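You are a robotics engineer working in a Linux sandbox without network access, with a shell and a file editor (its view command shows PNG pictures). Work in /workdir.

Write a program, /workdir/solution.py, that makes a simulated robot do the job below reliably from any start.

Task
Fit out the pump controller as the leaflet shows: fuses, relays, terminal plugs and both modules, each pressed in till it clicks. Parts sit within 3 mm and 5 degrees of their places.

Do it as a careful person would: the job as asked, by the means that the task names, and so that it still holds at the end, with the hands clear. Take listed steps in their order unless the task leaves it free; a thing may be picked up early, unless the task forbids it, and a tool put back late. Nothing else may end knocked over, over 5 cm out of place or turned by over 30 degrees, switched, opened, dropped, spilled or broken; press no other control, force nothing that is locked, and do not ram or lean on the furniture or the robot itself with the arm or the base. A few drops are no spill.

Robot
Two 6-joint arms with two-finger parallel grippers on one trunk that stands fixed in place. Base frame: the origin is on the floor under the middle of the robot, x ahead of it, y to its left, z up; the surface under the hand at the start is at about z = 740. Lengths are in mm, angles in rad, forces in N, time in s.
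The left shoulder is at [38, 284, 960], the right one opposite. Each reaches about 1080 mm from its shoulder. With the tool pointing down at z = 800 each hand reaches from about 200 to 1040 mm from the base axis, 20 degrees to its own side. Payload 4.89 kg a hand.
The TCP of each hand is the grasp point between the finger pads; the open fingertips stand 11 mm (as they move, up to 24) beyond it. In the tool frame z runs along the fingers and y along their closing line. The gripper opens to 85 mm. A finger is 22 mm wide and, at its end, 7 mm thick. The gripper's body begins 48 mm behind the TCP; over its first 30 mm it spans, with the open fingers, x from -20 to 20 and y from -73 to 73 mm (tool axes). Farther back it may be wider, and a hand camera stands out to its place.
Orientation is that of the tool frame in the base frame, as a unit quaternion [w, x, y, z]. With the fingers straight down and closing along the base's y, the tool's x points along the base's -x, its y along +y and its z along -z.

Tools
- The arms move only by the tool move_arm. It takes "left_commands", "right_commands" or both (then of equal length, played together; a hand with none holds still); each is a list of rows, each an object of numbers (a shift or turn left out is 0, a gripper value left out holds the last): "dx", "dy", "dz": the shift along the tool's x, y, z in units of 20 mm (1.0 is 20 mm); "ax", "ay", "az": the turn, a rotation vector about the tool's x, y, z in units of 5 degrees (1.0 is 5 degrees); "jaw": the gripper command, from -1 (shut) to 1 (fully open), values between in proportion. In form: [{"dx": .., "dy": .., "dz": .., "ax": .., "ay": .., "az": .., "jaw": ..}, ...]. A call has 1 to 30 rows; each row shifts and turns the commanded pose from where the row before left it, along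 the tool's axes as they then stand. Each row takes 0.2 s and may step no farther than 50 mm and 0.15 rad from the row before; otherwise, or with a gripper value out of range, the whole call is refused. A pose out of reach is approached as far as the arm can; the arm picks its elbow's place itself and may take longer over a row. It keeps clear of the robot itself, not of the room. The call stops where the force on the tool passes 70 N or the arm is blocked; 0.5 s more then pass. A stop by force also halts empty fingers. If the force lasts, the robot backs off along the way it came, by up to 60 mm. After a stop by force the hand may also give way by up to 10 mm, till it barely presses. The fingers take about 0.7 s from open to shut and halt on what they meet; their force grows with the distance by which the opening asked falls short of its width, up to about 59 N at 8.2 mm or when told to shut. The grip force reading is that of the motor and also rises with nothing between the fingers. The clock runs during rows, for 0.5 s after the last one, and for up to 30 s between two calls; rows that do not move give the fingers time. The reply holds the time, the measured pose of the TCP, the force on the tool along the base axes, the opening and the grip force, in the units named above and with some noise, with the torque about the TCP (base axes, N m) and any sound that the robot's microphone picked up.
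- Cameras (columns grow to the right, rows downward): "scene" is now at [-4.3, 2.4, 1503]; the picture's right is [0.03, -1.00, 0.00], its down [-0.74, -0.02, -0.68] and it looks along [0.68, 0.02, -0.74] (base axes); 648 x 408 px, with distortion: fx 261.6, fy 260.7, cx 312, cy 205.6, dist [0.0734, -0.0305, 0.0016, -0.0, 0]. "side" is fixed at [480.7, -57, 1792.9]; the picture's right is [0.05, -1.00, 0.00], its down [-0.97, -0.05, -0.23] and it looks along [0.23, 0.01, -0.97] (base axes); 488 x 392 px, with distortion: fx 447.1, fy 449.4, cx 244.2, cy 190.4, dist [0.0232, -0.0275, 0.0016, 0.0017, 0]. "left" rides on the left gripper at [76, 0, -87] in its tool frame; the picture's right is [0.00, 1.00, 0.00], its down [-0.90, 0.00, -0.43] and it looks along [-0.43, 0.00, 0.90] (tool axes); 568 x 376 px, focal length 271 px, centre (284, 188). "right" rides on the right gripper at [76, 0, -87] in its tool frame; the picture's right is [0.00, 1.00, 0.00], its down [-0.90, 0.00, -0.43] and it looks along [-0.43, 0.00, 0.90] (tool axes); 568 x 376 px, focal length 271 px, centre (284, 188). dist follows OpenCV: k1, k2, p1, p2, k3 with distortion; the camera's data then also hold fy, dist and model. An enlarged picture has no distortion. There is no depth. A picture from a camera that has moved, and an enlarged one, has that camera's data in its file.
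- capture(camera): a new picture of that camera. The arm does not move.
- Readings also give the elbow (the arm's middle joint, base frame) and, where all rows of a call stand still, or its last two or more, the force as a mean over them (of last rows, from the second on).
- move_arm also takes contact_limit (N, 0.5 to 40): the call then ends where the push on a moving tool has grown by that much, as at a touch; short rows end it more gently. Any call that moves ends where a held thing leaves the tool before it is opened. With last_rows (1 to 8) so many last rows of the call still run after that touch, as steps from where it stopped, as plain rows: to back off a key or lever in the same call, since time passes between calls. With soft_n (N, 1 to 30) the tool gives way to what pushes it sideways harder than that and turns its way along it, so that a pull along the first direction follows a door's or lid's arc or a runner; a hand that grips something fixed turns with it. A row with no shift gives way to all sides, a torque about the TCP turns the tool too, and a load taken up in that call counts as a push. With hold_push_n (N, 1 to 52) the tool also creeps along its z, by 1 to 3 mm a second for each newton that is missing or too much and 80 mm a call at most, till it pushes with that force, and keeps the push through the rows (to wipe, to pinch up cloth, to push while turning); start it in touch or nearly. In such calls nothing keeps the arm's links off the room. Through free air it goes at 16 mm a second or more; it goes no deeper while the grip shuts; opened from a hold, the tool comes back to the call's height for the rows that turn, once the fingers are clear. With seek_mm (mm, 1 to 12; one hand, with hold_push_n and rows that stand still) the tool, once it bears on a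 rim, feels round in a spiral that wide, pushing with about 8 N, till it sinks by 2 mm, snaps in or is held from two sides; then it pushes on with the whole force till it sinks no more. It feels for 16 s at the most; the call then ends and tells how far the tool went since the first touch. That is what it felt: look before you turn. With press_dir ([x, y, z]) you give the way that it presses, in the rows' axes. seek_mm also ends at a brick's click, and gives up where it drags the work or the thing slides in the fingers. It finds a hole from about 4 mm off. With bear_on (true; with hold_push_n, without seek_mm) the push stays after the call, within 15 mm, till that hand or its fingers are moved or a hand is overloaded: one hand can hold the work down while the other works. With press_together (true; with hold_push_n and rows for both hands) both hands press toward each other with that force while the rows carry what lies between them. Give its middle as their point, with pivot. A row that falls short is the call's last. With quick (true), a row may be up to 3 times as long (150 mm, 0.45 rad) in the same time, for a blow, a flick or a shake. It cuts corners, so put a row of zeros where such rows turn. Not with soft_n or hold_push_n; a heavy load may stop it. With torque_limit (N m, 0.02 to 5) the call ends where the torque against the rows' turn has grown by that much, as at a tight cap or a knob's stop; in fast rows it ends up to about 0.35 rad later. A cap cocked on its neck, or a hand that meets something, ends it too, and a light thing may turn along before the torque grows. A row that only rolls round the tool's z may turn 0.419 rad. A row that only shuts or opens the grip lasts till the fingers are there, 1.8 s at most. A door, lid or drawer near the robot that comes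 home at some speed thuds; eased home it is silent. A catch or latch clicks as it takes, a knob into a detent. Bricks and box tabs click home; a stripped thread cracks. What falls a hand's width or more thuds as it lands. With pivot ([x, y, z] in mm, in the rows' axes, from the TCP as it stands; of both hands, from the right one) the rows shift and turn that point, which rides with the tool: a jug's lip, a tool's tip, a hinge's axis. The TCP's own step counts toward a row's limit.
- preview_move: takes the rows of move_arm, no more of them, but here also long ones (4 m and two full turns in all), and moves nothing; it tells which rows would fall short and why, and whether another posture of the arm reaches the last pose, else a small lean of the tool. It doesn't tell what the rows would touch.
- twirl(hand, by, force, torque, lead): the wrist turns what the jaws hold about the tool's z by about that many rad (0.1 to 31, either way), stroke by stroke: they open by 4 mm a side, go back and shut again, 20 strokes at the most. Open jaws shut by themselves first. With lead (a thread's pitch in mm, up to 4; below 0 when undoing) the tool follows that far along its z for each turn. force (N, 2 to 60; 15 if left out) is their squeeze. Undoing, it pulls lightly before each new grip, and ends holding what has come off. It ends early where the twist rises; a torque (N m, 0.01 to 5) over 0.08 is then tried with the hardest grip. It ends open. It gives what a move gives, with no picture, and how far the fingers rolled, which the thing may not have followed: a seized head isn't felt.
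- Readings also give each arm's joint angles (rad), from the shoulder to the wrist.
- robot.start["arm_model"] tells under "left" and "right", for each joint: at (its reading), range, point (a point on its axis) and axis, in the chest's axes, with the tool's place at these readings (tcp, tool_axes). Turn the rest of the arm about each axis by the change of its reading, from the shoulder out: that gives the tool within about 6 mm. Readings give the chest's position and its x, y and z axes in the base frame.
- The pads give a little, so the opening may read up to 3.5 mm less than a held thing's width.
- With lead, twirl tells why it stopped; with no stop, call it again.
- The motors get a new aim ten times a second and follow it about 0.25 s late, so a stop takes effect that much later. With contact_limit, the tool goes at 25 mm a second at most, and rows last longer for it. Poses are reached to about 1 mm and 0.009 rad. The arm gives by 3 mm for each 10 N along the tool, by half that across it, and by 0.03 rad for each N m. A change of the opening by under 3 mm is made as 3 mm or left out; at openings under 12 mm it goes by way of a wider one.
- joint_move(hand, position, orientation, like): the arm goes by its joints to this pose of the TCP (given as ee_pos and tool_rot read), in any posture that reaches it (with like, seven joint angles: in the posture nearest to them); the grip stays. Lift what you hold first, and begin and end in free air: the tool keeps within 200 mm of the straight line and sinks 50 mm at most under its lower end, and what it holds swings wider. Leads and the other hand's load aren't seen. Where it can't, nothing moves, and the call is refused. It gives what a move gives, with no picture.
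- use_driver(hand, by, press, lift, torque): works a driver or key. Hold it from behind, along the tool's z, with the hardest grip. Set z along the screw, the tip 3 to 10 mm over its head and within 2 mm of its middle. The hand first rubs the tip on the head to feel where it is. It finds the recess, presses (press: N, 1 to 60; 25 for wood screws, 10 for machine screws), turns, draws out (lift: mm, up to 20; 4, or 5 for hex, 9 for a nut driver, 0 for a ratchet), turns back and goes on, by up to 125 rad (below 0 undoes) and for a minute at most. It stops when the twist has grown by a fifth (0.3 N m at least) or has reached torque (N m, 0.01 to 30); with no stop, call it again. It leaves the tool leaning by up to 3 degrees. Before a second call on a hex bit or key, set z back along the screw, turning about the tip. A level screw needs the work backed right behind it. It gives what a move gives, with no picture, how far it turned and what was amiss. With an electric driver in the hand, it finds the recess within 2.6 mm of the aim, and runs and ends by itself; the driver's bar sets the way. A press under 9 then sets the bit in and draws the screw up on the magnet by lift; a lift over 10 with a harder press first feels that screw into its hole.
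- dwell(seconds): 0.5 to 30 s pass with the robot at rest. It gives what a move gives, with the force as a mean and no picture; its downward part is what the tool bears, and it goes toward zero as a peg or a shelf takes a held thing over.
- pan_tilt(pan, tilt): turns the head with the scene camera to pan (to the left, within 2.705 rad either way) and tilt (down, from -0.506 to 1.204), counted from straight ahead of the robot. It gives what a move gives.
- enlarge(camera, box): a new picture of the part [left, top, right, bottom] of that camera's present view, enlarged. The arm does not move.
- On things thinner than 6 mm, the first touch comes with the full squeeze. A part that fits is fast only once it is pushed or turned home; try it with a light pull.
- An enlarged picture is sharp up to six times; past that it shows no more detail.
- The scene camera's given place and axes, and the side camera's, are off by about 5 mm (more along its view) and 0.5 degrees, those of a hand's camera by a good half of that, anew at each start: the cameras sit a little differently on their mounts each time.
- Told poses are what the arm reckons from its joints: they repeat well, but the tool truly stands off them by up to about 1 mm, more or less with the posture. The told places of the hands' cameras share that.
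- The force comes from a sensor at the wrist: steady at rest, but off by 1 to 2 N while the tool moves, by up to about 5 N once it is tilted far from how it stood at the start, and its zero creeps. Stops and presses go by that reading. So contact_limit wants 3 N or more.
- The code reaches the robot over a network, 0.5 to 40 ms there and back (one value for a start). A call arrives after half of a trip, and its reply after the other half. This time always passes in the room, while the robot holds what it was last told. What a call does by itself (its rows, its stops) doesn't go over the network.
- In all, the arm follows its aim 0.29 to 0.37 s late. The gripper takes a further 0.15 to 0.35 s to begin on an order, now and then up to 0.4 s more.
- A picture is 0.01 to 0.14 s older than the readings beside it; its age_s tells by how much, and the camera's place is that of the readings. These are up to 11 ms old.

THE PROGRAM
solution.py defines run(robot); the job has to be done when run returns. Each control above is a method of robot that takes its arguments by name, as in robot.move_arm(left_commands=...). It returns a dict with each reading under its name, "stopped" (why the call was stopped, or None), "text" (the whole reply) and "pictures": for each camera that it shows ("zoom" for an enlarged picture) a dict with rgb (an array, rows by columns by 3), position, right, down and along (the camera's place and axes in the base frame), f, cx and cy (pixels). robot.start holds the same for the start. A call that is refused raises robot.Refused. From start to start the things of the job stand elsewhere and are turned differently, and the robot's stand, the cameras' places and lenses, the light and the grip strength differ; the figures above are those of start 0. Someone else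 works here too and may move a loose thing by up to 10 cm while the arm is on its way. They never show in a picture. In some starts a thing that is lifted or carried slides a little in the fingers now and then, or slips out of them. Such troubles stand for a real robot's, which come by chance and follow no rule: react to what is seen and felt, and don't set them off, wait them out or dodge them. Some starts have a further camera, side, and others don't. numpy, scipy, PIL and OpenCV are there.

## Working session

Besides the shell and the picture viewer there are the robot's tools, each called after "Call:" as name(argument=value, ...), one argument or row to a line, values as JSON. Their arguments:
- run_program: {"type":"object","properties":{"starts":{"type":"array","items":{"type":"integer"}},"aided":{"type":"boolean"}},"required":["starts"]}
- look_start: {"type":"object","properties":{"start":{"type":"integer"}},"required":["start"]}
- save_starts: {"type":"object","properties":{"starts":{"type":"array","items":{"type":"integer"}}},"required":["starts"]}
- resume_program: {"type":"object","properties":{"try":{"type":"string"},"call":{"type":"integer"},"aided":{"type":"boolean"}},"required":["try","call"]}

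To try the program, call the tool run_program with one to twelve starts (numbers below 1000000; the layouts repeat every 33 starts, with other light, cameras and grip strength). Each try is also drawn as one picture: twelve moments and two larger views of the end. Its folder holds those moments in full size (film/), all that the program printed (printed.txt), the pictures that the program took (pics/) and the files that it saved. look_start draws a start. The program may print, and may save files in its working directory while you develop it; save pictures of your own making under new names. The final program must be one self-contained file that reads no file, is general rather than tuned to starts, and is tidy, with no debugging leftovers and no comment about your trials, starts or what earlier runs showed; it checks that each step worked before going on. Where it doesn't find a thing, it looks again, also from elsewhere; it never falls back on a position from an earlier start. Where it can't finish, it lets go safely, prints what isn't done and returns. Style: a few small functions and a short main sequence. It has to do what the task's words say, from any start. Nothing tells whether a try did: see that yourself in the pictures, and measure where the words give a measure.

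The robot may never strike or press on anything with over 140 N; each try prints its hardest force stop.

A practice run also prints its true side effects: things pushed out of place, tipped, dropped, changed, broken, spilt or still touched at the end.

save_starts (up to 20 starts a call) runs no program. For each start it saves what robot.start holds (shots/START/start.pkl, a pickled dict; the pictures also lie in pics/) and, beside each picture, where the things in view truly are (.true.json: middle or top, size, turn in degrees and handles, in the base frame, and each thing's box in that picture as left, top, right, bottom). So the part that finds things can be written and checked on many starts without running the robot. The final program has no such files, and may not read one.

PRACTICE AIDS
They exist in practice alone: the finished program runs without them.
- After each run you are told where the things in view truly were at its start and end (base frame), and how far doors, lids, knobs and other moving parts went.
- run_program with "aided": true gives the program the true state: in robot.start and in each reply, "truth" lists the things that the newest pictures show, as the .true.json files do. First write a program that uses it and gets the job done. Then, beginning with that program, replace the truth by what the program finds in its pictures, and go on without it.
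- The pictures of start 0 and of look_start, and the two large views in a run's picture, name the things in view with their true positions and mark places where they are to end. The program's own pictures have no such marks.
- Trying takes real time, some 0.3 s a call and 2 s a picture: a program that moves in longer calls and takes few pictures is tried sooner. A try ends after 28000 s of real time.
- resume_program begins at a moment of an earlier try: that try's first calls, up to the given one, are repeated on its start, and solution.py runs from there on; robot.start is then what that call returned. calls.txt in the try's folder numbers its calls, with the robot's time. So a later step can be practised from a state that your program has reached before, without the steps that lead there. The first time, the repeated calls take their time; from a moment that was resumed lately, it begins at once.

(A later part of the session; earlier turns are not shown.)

Call:
run_program(
  starts=[0],
  aided=true,
)

```text
start 0: the program ran to its end; ended at 33 s after 34 calls; force stops 0; side effects: none; picture: runs/007_start0/film.png
truly, at the start (base frame, mm): pump controller middle [653.0, -34.0, 762.0], turned 0.0 degrees; pump relay middle [713.0, 300.0, 761.0], turned -113.0 degrees; pump fuse middle [685.0, 120.0, 745.0], turned 85.0 degrees; pump relay middle [917.0, 3.0, 751.0], turned -7.0 degrees; pump fuse middle [746.0, 83.0, 745.0], turned 36.0 degrees; pump relay middle [832.0, 161.0, 751.0], turned -40.0 degrees; pump fuse middle [949.0, 225.0, 745.0], turned 101.0 degrees; terminal plug middle [850.0, -283.0, 758.0], turned -146.0 degrees; terminal plug middle [717.0, -162.0, 748.0], turned -36.0 degrees; terminal plug middle [679.0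, -287.0, 748.0], turned 38.0 degrees; network module middle [898.0, -266.0, 759.0], turned -88.0 degrees; display module middle [846.0, -388.0, 753.0], turned 60.0 degrees; parts board middle [709.0, 310.0, 751.0], turned -99.0 degrees
truly, at the end (base frame, mm): pump controller middle [653.0, -34.0, 762.0], turned 0.0 degrees; pump relay middle [713.0, 300.0, 761.0], turned -113.0 degrees; pump fuse middle [685.0, 120.0, 745.0], turned 85.0 degrees; pump relay middle [917.0, 3.0, 751.0], turned -7.0 degrees; pump fuse middle [746.0, 83.0, 745.0], turned 36.0 degrees; pump relay middle [832.0, 161.0, 751.0], turned -40.0 degrees; pump fuse middle [949.0, 225.0, 745.0], turned 101.0 degrees; terminal plug middle [850.0, -283.0, 758.0], turned -146.0 degrees; terminal plug middle [717.0, -162.0, 748.0], turned -36.0 degrees; terminal plug middle [679.0, -287.0, 748.0], turned 38.0 degrees; network module middle [898.0, -266.0, 759.0], turned -88.0 degrees; display module middle [846.0, -388.0, 753.0], turned 60.0 degrees; parts board middle [800.0, -285.0, 751.0], turned -90.0 degrees; stock carton middle [780.0, -530.0, 770.0], turned -92.0 degrees; parts board middle [709.0, 310.0, 751.0], turned -99.0 degrees; stock carton middle [950.0, -520.0, 770.0], turned -85.0 degrees
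] None z 800.2
{'ay': 0.06} 1 {} moved [-0.2  0.   0. ] dt 0.8 [-0.004, 0.0, 1.0, 0.001] [-0.2, 0.4, -0.7] None z 800.2
{'ay': 0.06} 1 {} moved [0.2 0.  0. ] dt 0.9 [-0.003, 0.0, 1.0, 0.001] [-0.3, 0.1, -0.5] None z 800.2
{'ay': -0.06} 1 {} moved [0. 0. 0.] dt 0.8 [-0.003, 0.0, 1.0, 0.001] [-0.4, 0.2, -0.3] None z 800.2
{'ay': -0.06} 1 {} moved [0.1 0.  0.1] dt 0.8 [0.001, 0.0, 1.0, 0.001] [-0.1, 0.3, 0.0] None z 800.3
{'dz': 0.25} 10 {'contact_limit': 5} moved [ -0.6   0.3 -36.3] dt 2.4 [0.0, 0.0, 1.0, 0.001] [-0.3, 0.6, 2.0] stopped in row 9 (right hand): the force on the tool changed by as much as was asked; the commanded pose now lies on the row's line, as far along as the tool got z 764.0
time: 25.9
left_ee_pos: [519.3, 210.6, 1027.3]
left_tool_rot: [0.0, 0.0, 1.0, 0.0]
left_contact_force: [0.3, 0.0, 0.0]
left_torque: [0.02, 0.04, -0.01]
left_opening: 85.3
left_grasp_force: 0.0
left_jo ['stopped', 'text', 'time', 'left_ee_pos', 'left_tool_rot', 'left_contact_force', 'left_torque', 'left_opening', 'left_grasp_force', 'left_joint angles', 'left_elbow', 'right_ee_pos', 'right_tool_rot', 'right_contact_force', 'right_torque', 'right_opening', 'right_grasp_force', 'right_joint angles', 'right_elbow', "right joints allow a turn about the tool's z of", 'chest position', 'chest axes', 'head pan, tilt', 'stopped in row 9 (right hand)', 'truth', 'pictures']
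{'dz': 0} 1 {} moved [-0.1  0.   0. ] dt 0.8 [0.001, 0.0, 1.0, 0.001] [0.1, 0.3, 0.8] None z 764.0
{'dz': -0.1} 1 {} moved [ 0.  -0.1  2.4] dt 0.9 [0.001, 0.0, 1.0, 0.001] [-0.1, 0.1, 0.2] None z 766.4
{'dz': 0.05} 6 {'contact_limit': 5} moved [ 0.   0.  -2.4] dt 1.3 [0.0, 0.0, 1.0, 0.001] [0.0, -0.1, 0.7] stopped in row 4 (right hand): the force on the tool changed by as much as was asked; the commanded pose now lies on the row's line, as far along as the tool got z 764.0
{'dz': 0} 8 {'hold_push_n': 30} moved [0.  0.1 0. ] dt 2.2 [0.0, 0.0, 1.0, 0.001] [-7.2, -0.8, 31.6] None z 764.0
time: 31.1
left_ee_pos: [518.5, 210.8, 1027.8]
left_tool_rot: [0.0, 0.0, 1.0, -0.001]
left_contact_force: [0.0, 0.0, 0.1]
left_mean force: [0.04, -0.03, 0.06]
left_torque: [0.02, 0.01, -0.01]
left_ope
{'dz': 0} 1 {} moved [0. 0. 0.] dt 0.9 [0.0, 0.0, 1.0, 0.001] [-7.4, -0.8, 31.4] None z 764.0
{'dz': -1} 1 {} moved [ 0.4 -0.1  8. ] dt 0.8 [0.001, 0.0, 1.0, 0.001] [-0.2, 0.0, -0.1] None z 772.0
5.70 times; it has an f, cx and cy of its own ['stopped', 'text', '5.70 times; it has an f, cx and cy of its own', 'truth', 'pictures']
```

```bash
cd /workdir; d=$(ls -d runs/* | tail -1); head -24 $d/printed.txt | cut -c1-90
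```

```text
go right 11 real 2.0 t 2.9 err [ 0.1 -0.4 -0.4] [-0.11 -0.11  0.  ] None F [-0.2, -0.3, 0.
{'dx': 0.0} 1 {} moved [0.  0.  0.1] dt 0.8 [0.001, 0.0, 1.0, 0.001] [-0.2, -0.4, 0.9] Non
{'dx': 0.0} 1 {} moved [ 0.   0.  -0.1] dt 0.8 [0.001, 0.0, 1.0, 0.001] [-0.2, -0.5, 0.7] 
{'dx': 0.015} 1 {} moved [0.  0.  0.1] dt 0.8 [0.001, 0.0, 1.0, 0.001] [-0.4, -0.5, 0.6] N
{'dx': 0.015} 1 {} moved [ 0.   0.  -0.1] dt 0.9 [0.001, 0.0, 1.0, 0.001] [-0.4, -0.5, 0.9
{'dx': 0.015} 1 {} moved [0.  0.  0.1] dt 0.8 [0.001, 0.0, 1.0, 0.001] [-0.3, -0.2, 0.9] N
{'dx': 0.015} 1 {} moved [-1.1 -0.4  0. ] dt 0.8 [0.001, 0.0, 1.0, 0.001] [-0.4, -0.2, 0.8
{'dx': -0.015} 1 {} moved [0.  0.  0.1] dt 0.8 [0.001, 0.0, 1.0, 0.001] [-0.6, -0.1, 0.9] 
{'dx': -0.015} 1 {} moved [1.  0.2 0. ] dt 0.9 [0.001, 0.0, 1.0, 0.001] [-0.6, -0.3, 0.7] 
{'dx': -0.015} 1 {} moved [-0.1 -0.1  0. ] dt 0.8 [0.001, 0.0, 1.0, 0.001] [-0.4, -0.1, 0.
{'dx': -0.015} 1 {} moved [0. 0. 0.] dt 0.8 [0.001, 0.0, 1.0, 0.001] [-0.5, 0.1, 0.6] None
{'dx': 0.05} 1 {} moved [-1.   0.1 -0.1] dt 0.8 [0.001, 0.0, 1.0, 0.001] [-0.4, 0.4, 0.5] 
{'dx': -0.05} 1 {} moved [1.1 0.2 0. ] dt 0.9 [0.001, 0.0, 1.0, 0.001] [-0.4, -0.1, 0.0] N
{'dx': 0.25} 1 {} moved [-4.6 -0.1 -0.4] dt 0.8 [0.001, 0.0, 1.0, 0.001] [-0.1, -0.3, 0.3]
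{'dx': -0.25} 1 {} moved [5.3 0.3 0.1] dt 0.8 [0.0, 0.0, 1.0, 0.001] [-0.3, 0.0, 0.0] None
{'dx': 0.0} 1 {} moved [-0.1  0.  -0.1] dt 0.9 [0.001, 0.0, 1.0, 0.001] [-0.2, -0.1, 0.0] 
{'dy': 0.015} 1 {} moved [0. 0. 0.] dt 0.8 [0.001, 0.0, 1.0, 0.001] [-0.1, -0.1, 0.0] None
{'dy': 0.015} 1 {} moved [0.  0.7 0.1] dt 0.8 [0.001, 0.0, 1.0, 0.001] [-0.3, -0.2, 0.0] N
{'dy': -0.015} 1 {} moved [0. 0. 0.] dt 0.8 [0.001, 0.0, 1.0, 0.001] [-0.4, 0.2, 0.0] None
{'dy': -0.015} 1 {} moved [-0.2 -0.8  0.1] dt 0.9 [0.001, 0.0, 1.0, 0.001] [-0.2, -0.2, 0.
{'dy': 0.1} 1 {} moved [0.3 1.9 0. ] dt 0.8 [0.001, 0.0, 1.0, 0.001] [-0.3, 0.0, 0.1] None
{'dy': -0.1} 1 {} moved [ 0.1 -2.1 -0.1] dt 0.8 [0.001, 0.0, 1.0, 0.002] [-0.1, 0.0, 0.2] 
{'ay': 0.06} 1 {} moved [-0.2  0.   0. ] dt 0.8 [-0.004, 0.0, 1.0, 0.001] [-0.2, 0.4, -0.7
{'ay': 0.06} 1 {} moved [0.2 0.  0. ] dt 0.9 [-0.003, 0.0, 1.0, 0.001] [-0.3, 0.1, -0.5] N
```

```bash
cd /workdir && ls -la . src dev tools runs | head -120 && cat src/1_geometry.py
```

```text
.:
total 48
drwxr-xr-x  9 agent agent 4096 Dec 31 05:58 .
drwxr-xr-x 22 root  root  4096 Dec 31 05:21 ..
drwxr-xr-x  2 agent agent 4096 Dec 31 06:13 dev
drwxr-xr-x  2 agent agent 4096 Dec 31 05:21 pics
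drwxr-xr-x  7 agent agent 4096 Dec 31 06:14 runs
drwxr-xr-x 35 agent agent 4096 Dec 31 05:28 shots
-rw-r--r--  1 agent agent 5175 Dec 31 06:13 solution.py
drwxr-xr-x  2 agent agent 4096 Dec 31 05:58 src
drwxr-xr-x  3 agent agent 4096 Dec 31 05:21 start0
drwxr-xr-x  2 agent agent 4096 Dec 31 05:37 tools

dev:
total 96
drwxr-xr-x 2 agent agent  4096 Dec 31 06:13 .
drwxr-xr-x 9 agent agent  4096 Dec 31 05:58 ..
-rw-r--r-- 1 agent agent  7211 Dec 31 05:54 ba.pkl
-rw-r--r-- 1 agent agent  2580 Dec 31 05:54 ba.py
-rw-r--r-- 1 agent agent  4250 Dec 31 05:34 base.py
-rw-r--r-- 1 agent agent  2033 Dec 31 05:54 cal.py
-rw-r--r-- 1 agent agent  1724 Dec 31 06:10 dims.json
-rw-r--r-- 1 agent agent  7660 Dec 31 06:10 dims.py
-rw-r--r-- 1 agent agent   725 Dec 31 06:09 dims_ctrl.json
-rw-r--r-- 1 agent agent   249 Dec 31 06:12 dims_disp.json
-rw-r--r-- 1 agent agent    82 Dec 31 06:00 dims_fuse.json
-rw-r--r-- 1 agent agent   330 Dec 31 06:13 dims_net.json
-rw-r--r-- 1 agent agent   210 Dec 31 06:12 dims_plug.json
-rw-r--r-- 1 agent agent   136 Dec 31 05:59 dims_relay.json
-rw-r--r-- 1 agent agent  1269 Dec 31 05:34 e1.py
-rw-r--r-- 1 agent agent  2565 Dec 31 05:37 e2.py
-rw-r--r-- 1 agent agent   925 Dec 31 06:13 e3.py
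-rw-r--r-- 1 agent agent 12627 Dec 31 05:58 lib0.py

runs:
total 28
drwxr-xr-x 7 agent agent 4096 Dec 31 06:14 .
drwxr-xr-x 9 agent agent 4096 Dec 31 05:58 ..
drwxr-xr-x 4 agent agent 4096 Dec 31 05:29 003_start0
drwxr-xr-x 4 agent agent 4096 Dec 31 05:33 004_start0
drwxr-xr-x 4 agent agent 4096 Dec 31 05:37 005_start0
drwxr-xr-x 4 agent agent 4096 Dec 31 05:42 006_start0
drwxr-xr-x 4 agent agent 4096 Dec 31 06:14 007_start0

src:
total 16
drwxr-xr-x 2 agent agent 4096 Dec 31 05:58 .
drwxr-xr-x 9 agent agent 4096 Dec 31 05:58 ..
-rw-r--r-- 1 agent agent 7709 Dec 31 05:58 1_geometry.py

tools:
total 20
drwxr-xr-x 2 agent agent 4096 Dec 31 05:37 .
drwxr-xr-x 9 agent agent 4096 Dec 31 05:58 ..
-rw-r--r-- 1 agent agent  613 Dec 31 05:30 mont.py
-rw-r--r-- 1 agent agent  452 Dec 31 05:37 sh.py
-rw-r--r-- 1 agent agent  277 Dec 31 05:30 truth.py
"""Fits out the pump controller: fuses, relays, terminal plugs, network module, display.

Things are found by fitting solid models to pictures. A part is picked up as it lies, passed from
hand to hand until one holds it by its top, lined up with its socket by sight and pressed home.
Lengths are in mm, angles in rad; a pose is a 4 x 4 matrix, and most helpers take stacks of them.
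"""
from functools import cached_property, lru_cache
from itertools import product

import cv2
import numpy as np
from scipy.optimize import least_squares
from scipy.spatial import ConvexHull
from scipy.spatial.transform import Rotation

X, Y, Z = np.eye(3)
TABLE_Z = 740.0
RANDOM = np.random.default_rng(0)
inv, norm = np.linalg.inv, np.linalg.norm


class Setback(Exception):
    """A step did not work out."""


# ---------------------------------------------------------------- geometry

def pose(place=(0, 0, 0), axes=np.eye(3)):
    place, axes = np.asarray(place, float), np.asarray(axes, float)
    out = np.zeros(np.broadcast_shapes(place.shape[:-1], axes.shape[:-2]) + (4, 4))
    out[..., :3, :3], out[..., :3, 3], out[..., 3, 3] = axes, place, 1
    return out


def turn(vector):
    return pose(axes=Rotation.from_rotvec(vector).as_matrix())


def turn_vector(frame):
    return Rotation.from_matrix(frame[..., :3, :3]).as_rotvec()


def swing(start, end):
    """The smallest turn vector that takes one direction to another."""
    axis = np.cross(start, end)
    return unit(axis) * np.arctan2(norm(axis), start @ end)


def unit(vector):
    return vector / (norm(vector, axis=-1, keepdims=True) + 1e-12)


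def carry(frame, points):
    """Points under one frame, or one point under many frames."""
    return np.asarray(points) @ np.swapaxes(frame[..., :3, :3], -1, -2) + frame[..., :3, 3]


def nudged(frame, step, pivot):
    """The frame turned by step[:3] about its own point pivot and shifted by step[3:]."""
    out = turn(step[..., :3]) @ frame
    out[..., :3, 3] += carry(frame, pivot) - carry(out, pivot) + step[..., 3:]
    return out


def sphere_points(count):
    index = np.arange(count) + 0.5
    z, angle = 1 - 2 * index / count, np.pi * (1 + 5 ** 0.5) * index
    return np.c_[np.sqrt(1 - z * z) * np.cos(angle), np.sqrt(1 - z * z) * np.sin(angle), z]


def span(middle, width):
    return middle - width / 2, middle + width / 2


def block(x, y, z, bevel=0.0):
    """Corners of a box. Each side is a range, or a width about zero."""
    ranges = np.array([span(0, side) if np.isscalar(side) else side for side in (x, y, z)], float)
    signs = np.array(list(product((-1, 1), repeat=3)))
    cuts = (1 - np.eye(3)) * bevel if bevel else [0]
    return np.vstack([ranges.mean(1) + signs * (np.ptp(ranges, axis=1) / 2 - cut) for cut in cuts])


def lathe(x, y, *rings, sides=16):
    """Corners of an upright round body from its rings (radius, height)."""
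    angle = np.arange(sides) * 2 * np.pi / sides
    return np.vstack([np.c_[x + r * np.cos(angle), y + r * np.sin(angle), np.full(sides, z)] for r, z in rings])


def bounds(*corner_sets):
    """The boxes (lowest and highest corner) round sets of corners."""
    return np.array([[corners.min(0), corners.max(0)] for corners in corner_sets])


def gap(boxes, other_boxes, frames):
    """The least room between two sets of boxes, for each pose of the second in the first's frame."""
    frames = np.reshape(frames, (-1, 4, 4)).astype(np.float32)
    if len(frames) > 500:
        return np.concatenate([gap(boxes, other_boxes, frames[i:i + 500]) for i in range(0, len(frames), 500)])
    theirs = np.swapaxes(frames[:, :3, :3], 1, 2)
    ours = np.broadcast_to(np.eye(3), theirs.shape)
    crossed = np.cross(ours[:, :, None], theirs[:, None]).reshape(-1, 9, 3) + 1e-4 * X
    axes = unit(np.concatenate([ours, theirs, crossed], 1))

    def shadows(some, directions):
        return np.float32(directions @ some.mean(1).T), np.float32(abs(directions) @ np.ptp(some, axis=1).T / 2)

    middle, half = shadows(boxes, axes)
    other_middle, other_half = shadows(other_boxes, axes @ frames[:, :3, :3])
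    other_middle += axes @ frames[:, :3, 3:]
    room = abs(middle[..., None] - other_middle[:, :, None]) - half[..., None] - other_half[:, :, None]
    return room.max(1).min((1, 2), initial=np.inf)


class Shape:
    """A rigid thing made of convex solids (colour, corners), sampled about every pitch mm."""

    SIGHTS = np.float32(sphere_points(300))

    def __init__(self, solids, pitch=3.0, boxes=None):
        self.solids, self.pitch = solids, pitch
        self.extent = bounds(np.vstack([corners for _, corners in solids]))
        self.boxes = self.extent if boxes is None else bounds(*boxes)
        self.middle, self.radius = self.extent[0].mean(0), norm(np.ptp(self.extent[0], axis=0)) / 2
        self.hulls = [ConvexHull(corners) for _, corners in solids]
        planes = [np.unique(hull.equations.round(5), axis=0) for hull in self.hulls]
        self.planes, self.first_plane = np.float32(np.vstack(planes)), np.cumsum([0] + [*map(len, planes[:-1])])

    def hides(self, points, eye):
        """Which of the points this shape hides from the eye; both in its own frame."""
        height = np.float32(points) @ self.planes[:, :3].T + self.planes[:, 3] + 0.01
        climb = np.float32(eye - points) @ self.planes[:, :3].T + 1e-6
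        crossing = -height / climb
        enter = np.maximum.reduceat(np.where(climb < 0, crossing, 0), self.first_plane, axis=1)
        leave = np.minimum.reduceat(np.where(climb > 0, crossing, 1), self.first_plane, axis=1)
        return (np.maximum(enter, 0) < leave).any(1)

    @cached_property
    def edges(self):
        """Samples of the edges: place, direction and the normals of the two faces that meet."""
        samples = []
        for hull in self.hulls:
            normals, owed = hull.equations[:, :3], 0.5
            for face, side in product(range(len(normals)), range(3)):
                other = hull.neighbors[face, side]
                if other > face and normals[face] @ normals[other] < 0.9999:
                    a, b = hull.points[np.delete(hull.simplices[face], side)]
                    count, owed = divmod(owed + norm(b - a) * 2.5 / self.pitch, 1)
                    samples += [(a + (b - a) * (i + 0.5) / count, unit(b - a), normals[face], normals[other])
                                for i in range(int(count)) if norm(b - a) > 0.3]
        return np.swapaxes(samples, 0, 1)

    @cached_property
    def skin(self):
        """Samples of the surface: place, colour and the area that each shows along each of SIGHTS."""
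        points, colours, areas = [], [], []
        for (colour, _), hull in zip(self.solids, self.hulls):
            a, b, c = np.swapaxes(hull.points[hull.simplices], 0, 1)
            total = np.cumsum(norm(np.cross(b - a, c - a), axis=1) / 2)
            index = np.arange(max(16, int(total[-1] / self.pitch ** 2))) + 0.5
            face = np.searchsorted(total, index / len(index) * total[-1])
            share = np.outer(index, (0.75488, 0.56984)) % 1
            share = np.where(share.sum(1, keepdims=True) > 1, 1 - share, share)
            points.append(a[face] + share[:, :1] * (b - a)[face] + share[:, 1:] * (c - a)[face])
            areas.append(hull.equations[face, :3] * total[-1] / len(index))
            colours += [colour] * len(index)
        points, areas = np.vstack(points), np.vstack(areas)
        shown = np.float32(np.maximum(self.SIGHTS @ areas.T, 0))
        for row, sight in zip(shown, self.SIGHTS):
            row[row > 0] *= ~self.hides(points[row > 0], sight * 5000)
        seen = shown.any(0)
        return np.float32(points[seen]), np.array(colours)[seen], shown[:, seen]
```

```bash
cd /workdir && cat /tmp/edge.py; cat dev/base.py; cat tools/*.py
```

```text
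class View:
    def __init__(self, picture, frame, screens=()):
        self.rgb, self.frame, self.screens = np.float32(picture["rgb"]), frame, screens
        self.focal, self.centre = picture["f"], np.array([picture["cx"], picture["cy"]]) - 0.5
        self.eye, self.size, self.blurred = frame[:3, 3], np.array(self.rgb.shape[1::-1]), {}

    def project(self, points):
        """Pixels of points in the room, and how many pixels a millimetre covers there."""
        local = carry(inv(self.frame), points)
        scale = self.focal / np.maximum(local[..., 2:], 1)
        return local[..., :2] * scale + self.centre, scale

    def sees(self, points):
        pixels = self.project(points)[0]
        clear = ((pixels > 3) & (pixels < self.size - 4)).all(1)
        for shape, frame in self.screens:
            clear[clear] = ~shape.hides(carry(inv(frame), points[clear]), carry(inv(frame), self.eye))
        return clear

    def edges_near(self, pixels, strides):
        """How many strides away the nearest clear edge lies from each pixel, and how much it counts."""
        blur = round(max(0.7, 0.9 * np.median(norm(strides, axis=1))), 1)
        if blur not in self.blurred:
            self.blurred = {blur: cv2.GaussianBlur(self.rgb, (0, 0), blur)}
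        steps = np.arange(-10, 11)
        line = cv2.remap(self.blurred[blur], np.float32(pixels[:, None] + steps[:, None] * strides[:, None]), None,
                         cv2.INTER_CUBIC, borderMode=cv2.BORDER_REPLICATE)
        slope = norm(line[:, 2:] - line[:, :-2], axis=2) / (line.mean((1, 2))[:, None] + 40)
        before, here, after = slope[:, :-2], slope[:, 1:-1], slope[:, 2:]
        offset = steps[2:-2] + 0.5 * (after - before) / np.maximum(2 * here - before - after, 1e-6)
        merit = ((here >= before) & (here > after)) * here ** 2 / (here ** 2 + 0.01) * np.exp(-(offset / 4.5) ** 2)
        best = np.arange(len(pixels)), merit.argmax(1)
        return np.clip(offset[best], -9, 9), merit[best]


def visible_edges(shape, frame, view):
    """The edge samples that the view should show, with a weight that favours outlines over creases."""
    points, directions, left, right = shape.edges
    eye = carry(inv(frame), view.eye)
    facing = np.array([((eye - points) * normal).sum(1) > 0 for normal in (left, right)])
    outline = facing[0] != facing[1]
    keep = outline | facing[0] & ((left * right).sum(1) < 0.8)
    keep[keep] = view.sees(carry(frame, points[keep]))
    keep[keep] = ~shape.hides(points[keep], eye)
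    return points[keep], directions[keep], np.where(outline, 1, 0.5)[keep]


def edge_errors(view, points, directions, stride):
    """For edge samples in the room: across which direction, and how far, the picture's edges lie off."""
    pixels, scale = view.project(points)
    along = unit(view.project(points + 0.1 * directions)[0] - pixels)
    across = unit(np.cross(points - view.eye, directions))
    normal = np.c_[-along[:, 1], along[:, 0]]
    gain = ((view.project(points + 0.1 * across)[0] - pixels) * normal).sum(1) * 10
    length = np.maximum(stride * scale, 0.5)
    offset, merit = view.edges_near(pixels, normal * length)
    return across, offset * length[:, 0] / gain, merit


def snap(shape, frame, views, strides=(0.35, 0.18, 0.09), play=0.4, upright=False):
    """Refines a pose until the shape's edges lie on those in the pictures.

    Each view may be off by about play. Returns the pose, the share of the edges that the pictures
    bear out, and the pose as the last view sees it."""
    shifts, support = np.zeros((len(views), 3)), 0.0
    stiffness = np.r_[np.full(3, 0.02 * shape.radius ** 2), np.full(3, 0.02), np.repeat(np.ones(len(views)) * 0.3 / np.square(play), 3)]
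    stiffness[[0, 1, 5]] += 1e12 * upright
    for stride in strides:
        samples = [visible_edges(shape, frame, view) for view in views]
        for _ in range(4):
            matrix, pull, found = np.diag(stiffness), -stiffness * np.r_[np.zeros(6), shifts.ravel()], 0
            for i, (view, (points, directions, weight)) in enumerate(zip(views, samples)):
                if len(points) < 5:
                    continue
                points = carry(frame, points)
                across, error, merit = edge_errors(view, points + shifts[i], directions @ frame[:3, :3].T, stride)
                rows = np.c_[np.cross(points - carry(frame, shape.middle), across), across,
                             np.kron(np.eye(len(views))[i], across)]
                matrix += rows.T @ (rows * (merit * weight)[:, None])
                pull += rows.T @ (error * merit * weight)
                found += merit @ weight
            step = np.linalg.solve(matrix, pull)
            frame, shifts = nudged(frame, step[:6], shape.middle), shifts + step[6:].reshape(-1, 3)
            support = found / (sum(weight.sum() for *_, weight in samples) + 5)
    return frame, support, pose(shifts[-1]) @ frame
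import numpy as np, cv2, time, pickle, os
from scipy.spatial.transform import Rotation as Rot
def pose(R=np.eye(3),p=(0,0,0)):
    T=np.eye(4);T[:3,:3]=R;T[:3,3]=p;return T
def rv(v): return Rot.from_rotvec(v).as_matrix()
def unit(v): v=np.asarray(v,float); return v/np.linalg.norm(v)
inv=np.linalg.inv
DOWN=np.diag([-1.,1,-1])
MIR=np.diag([1.,-1,1,1])
def ik(hand,T):
    if hand=='left': T=MIR@T@MIR
    x,z=T[:3,0],T[:3,2]
    W=T[:3,3]-242*z-np.array([60,-420,960.])
    r=np.hypot(W[0],W[1])
    if r<140: return None
    q0=np.arctan2(W[1],W[0])-np.arcsin(134/r)
    e=np.array([np.cos(q0),np.sin(q0),0]);n=np.array([-e[1],e[0],0])
    q5=np.arccos(z@n); a=unit(np.cross(z,n))
    P=W-100*a; u,v=P@e,P[2]
    c=(u*u+v*v-425**2-392**2)/(2*425*392)
    q3=np.arccos(np.clip(c,-1,1)); q1=np.arctan2(u,v)-np.arctan2(392*np.sin(q3),425+392*np.cos(q3))
    q4=q1+q3-np.arctan2(-a[2],a@e)
    q6=np.arctan2(np.cross(-a,x)@z,-a@x)
    return np.array([q0,q1,0,q3,q4,q5,q6])
class Bot:
    def __init__(s,robot): s.robot=robot; s.r=robot.start; s.shots=[]
    def T(s,h):
        w,x,y,z=s.r[h+'_tool_rot']; return pose(Rot.from_quat([x,y,z,w]).as_matrix(),s.r[h+'_ee_pos'])
    def rows(s,A,path,jaw=None):
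        out=[]
        for B in path:
            D=inv(A)@B; w=np.degrees(Rot.from_matrix(D[:3,:3]).as_rotvec())/5; d=D[:3,3]/20
            out.append(dict(zip(('dx','dy','dz','ax','ay','az'),map(float,[*d,*w]))))
            if jaw is not None: out[-1]['jaw']=float(np.clip(jaw/42.5-1,-1,1))
            A=B
        return out
    def path(s,h,A,B,step=40,turn=.13):
        ax=np.cross(A[:3,2],B[:3,2]); an=np.arctan2(np.linalg.norm(ax),A[:3,2]@B[:3,2]); ax=ax/(np.linalg.norm(ax)+1e-12)*an
        qa,qb=ik(h,A)[6],ik(h,B)[6]
        def at(t):
            T=pose(rv(ax*t)@A[:3,:3],A[:3,3]*(1-t)+B[:3,3]*t)
            return T@pose(rv([0,0,(qa+(qb-qa)*t-ik(h,T)[6])*(1 if h=="right" else -1)]))
        n=max(1,int(np.ceil(np.linalg.norm(A[:3,3]-B[:3,3])/step)))
        while True:
            P=[at(t) for t in np.linspace(0,1,n+1)]
            m=max(Rot.from_matrix(a[:3,:3].T@b[:3,:3]).magnitude() for a,b in zip(P,P[1:]))
            if m<=turn: return P[1:]
            n=int(n*m/turn)+1
    def go(s,h,B,jaw=None,step=40,rest=1,**kw):
        A=s.T(h); rows=s.rows(A,s.path(h,A,B,step),jaw)+[{'dx':0}]*rest
        for i in range(0,len(rows),30):
            t=time.time()
            s.r=s.robot.move_arm(**{h+'_commands':rows[i:i+30]},**kw)
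            E=inv(B)@s.T(h)
            print('go',h,len(rows),'real %.1f'%(time.time()-t),'t',s.r['time'],'err',E[:3,3].round(1),np.degrees(Rot.from_matrix(E[:3,:3]).as_rotvec()).round(2),s.r['stopped'],'F',s.r[h+'_contact_force'],'op',s.r[h+'_opening'],s.r[h+'_grasp_force'],[l for l in s.r['text'].split('\n') if 'sound' in l or 'click' in l or 'heard' in l])
            if s.r['stopped']: break
        return s.r
    def jaw(s,h,w,n=4):
        s.r=s.robot.move_arm(**{h+'_commands':[{'jaw':float(np.clip(w/42.5-1,-1,1))}]*n})
        print('jaw',h,w,'op',s.r[h+'_opening'],s.r[h+'_grasp_force'],'F',s.r[h+'_contact_force'],s.r['stopped'])
    def shot(s,h,p=None,rad=40,tag=''):
        t=time.time()
        if p is None:
            r=s.robot.capture(camera=h); pic=r['pictures'][h]
        else:
            C=s.T(h)@CAM; c=(inv(C)@np.append(p,1))[:3]; u,v=270.6*c[:2]/c[2]+[284,188]; k=min(187,max(376/12,270.6*rad/c[2])); kx=k*568/376
            u=np.clip(u,kx,568-kx);v=np.clip(v,k,376-k)
            r=s.robot.enlarge(camera=h,box=[int(u-kx),int(v-k),int(u+kx),int(v+k)]); pic=r['pictures']['zoom']
        pic=dict(pic); pic.update(hand=h,tag=tag,T=s.T(h),Ts={k:s.T(k) for k in('left','right')},op={k:s.r[k+'_opening'] for k in('left','right')},truth=r.get('truth'))
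        s.shots.append(pic); print('shot',len(s.shots)-1,tag,'real %.1f'%(time.time()-t)); return pic
    def save(s): pickle.dump(s.shots,open('shots.pkl','wb'))
_a=np.radians(25.5)
CAM=pose(np.array([[0,1,0],[-np.cos(_a),0,-np.sin(_a)],[-np.sin(_a),0,np.cos(_a)]]).T,(76,0,-87))
def lookpose(p,yaw,tilt,dist,up=12):
    R=rv([0,0,np.radians(yaw)])@DOWN@rv([0,np.radians(tilt),0])
    q=(CAM@np.array([0,-dist*np.sin(np.radians(up)),dist*np.cos(np.radians(up)),1]))[:3]
    return pose(R,np.array(p)-R@q)
import sys,cv2,numpy as np
def mont(files,out,cols=2,scale=1):
    ims=[cv2.imread(f) if isinstance(f,str) else f for f in files]
    h=max(i.shape[0] for i in ims); w=max(i.shape[1] for i in ims)
    rows=(len(ims)+cols-1)//cols
    M=np.zeros((rows*h,cols*w,3),np.uint8)
    for k,i in enumerate(ims):
        M[k//cols*h:k//cols*h+i.shape[0],k%cols*w:k%cols*w+i.shape[1]]=i
    if scale!=1: M=cv2.resize(M,None,fx=scale,fy=scale,interpolation=cv2.INTER_CUBIC if scale>1 else cv2.INTER_AREA)
    cv2.imwrite(out,M)
if __name__=='__main__':
    mont(sys.argv[4:],sys.argv[1],int(sys.argv[2]),float(sys.argv[3]))
import sys,pickle,cv2,numpy as np
sys.path.insert(0,'/workdir/tools')
from mont import mont
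S=pickle.load(open(sys.argv[1]+'/shots.pkl','rb')); out,cols,scale=sys.argv[2],int(sys.argv[3]),float(sys.argv[4])
ims=[]
for i,s in enumerate(S):
    if s['tag'] in sys.argv[5:] or str(i) in sys.argv[5:]:
        im=np.ascontiguousarray(s['rgb'][:,:,::-1]); cv2.putText(im,f"{i} {s['tag']}",(4,20),0,.7,(0,255,255),2); ims.append(im)
mont(ims,out,cols,scale)
import json,glob,pickle
def truth(s):
    th={}
    for f in glob.glob(f'/workdir/shots/{s}/pics/*.true.json'):
        for t in json.load(open(f))['things']:
            t.pop('box',None)
            th[(t['name'],tuple(t['centre']))]=t
    return [th[k] for k in sorted(th)]
```

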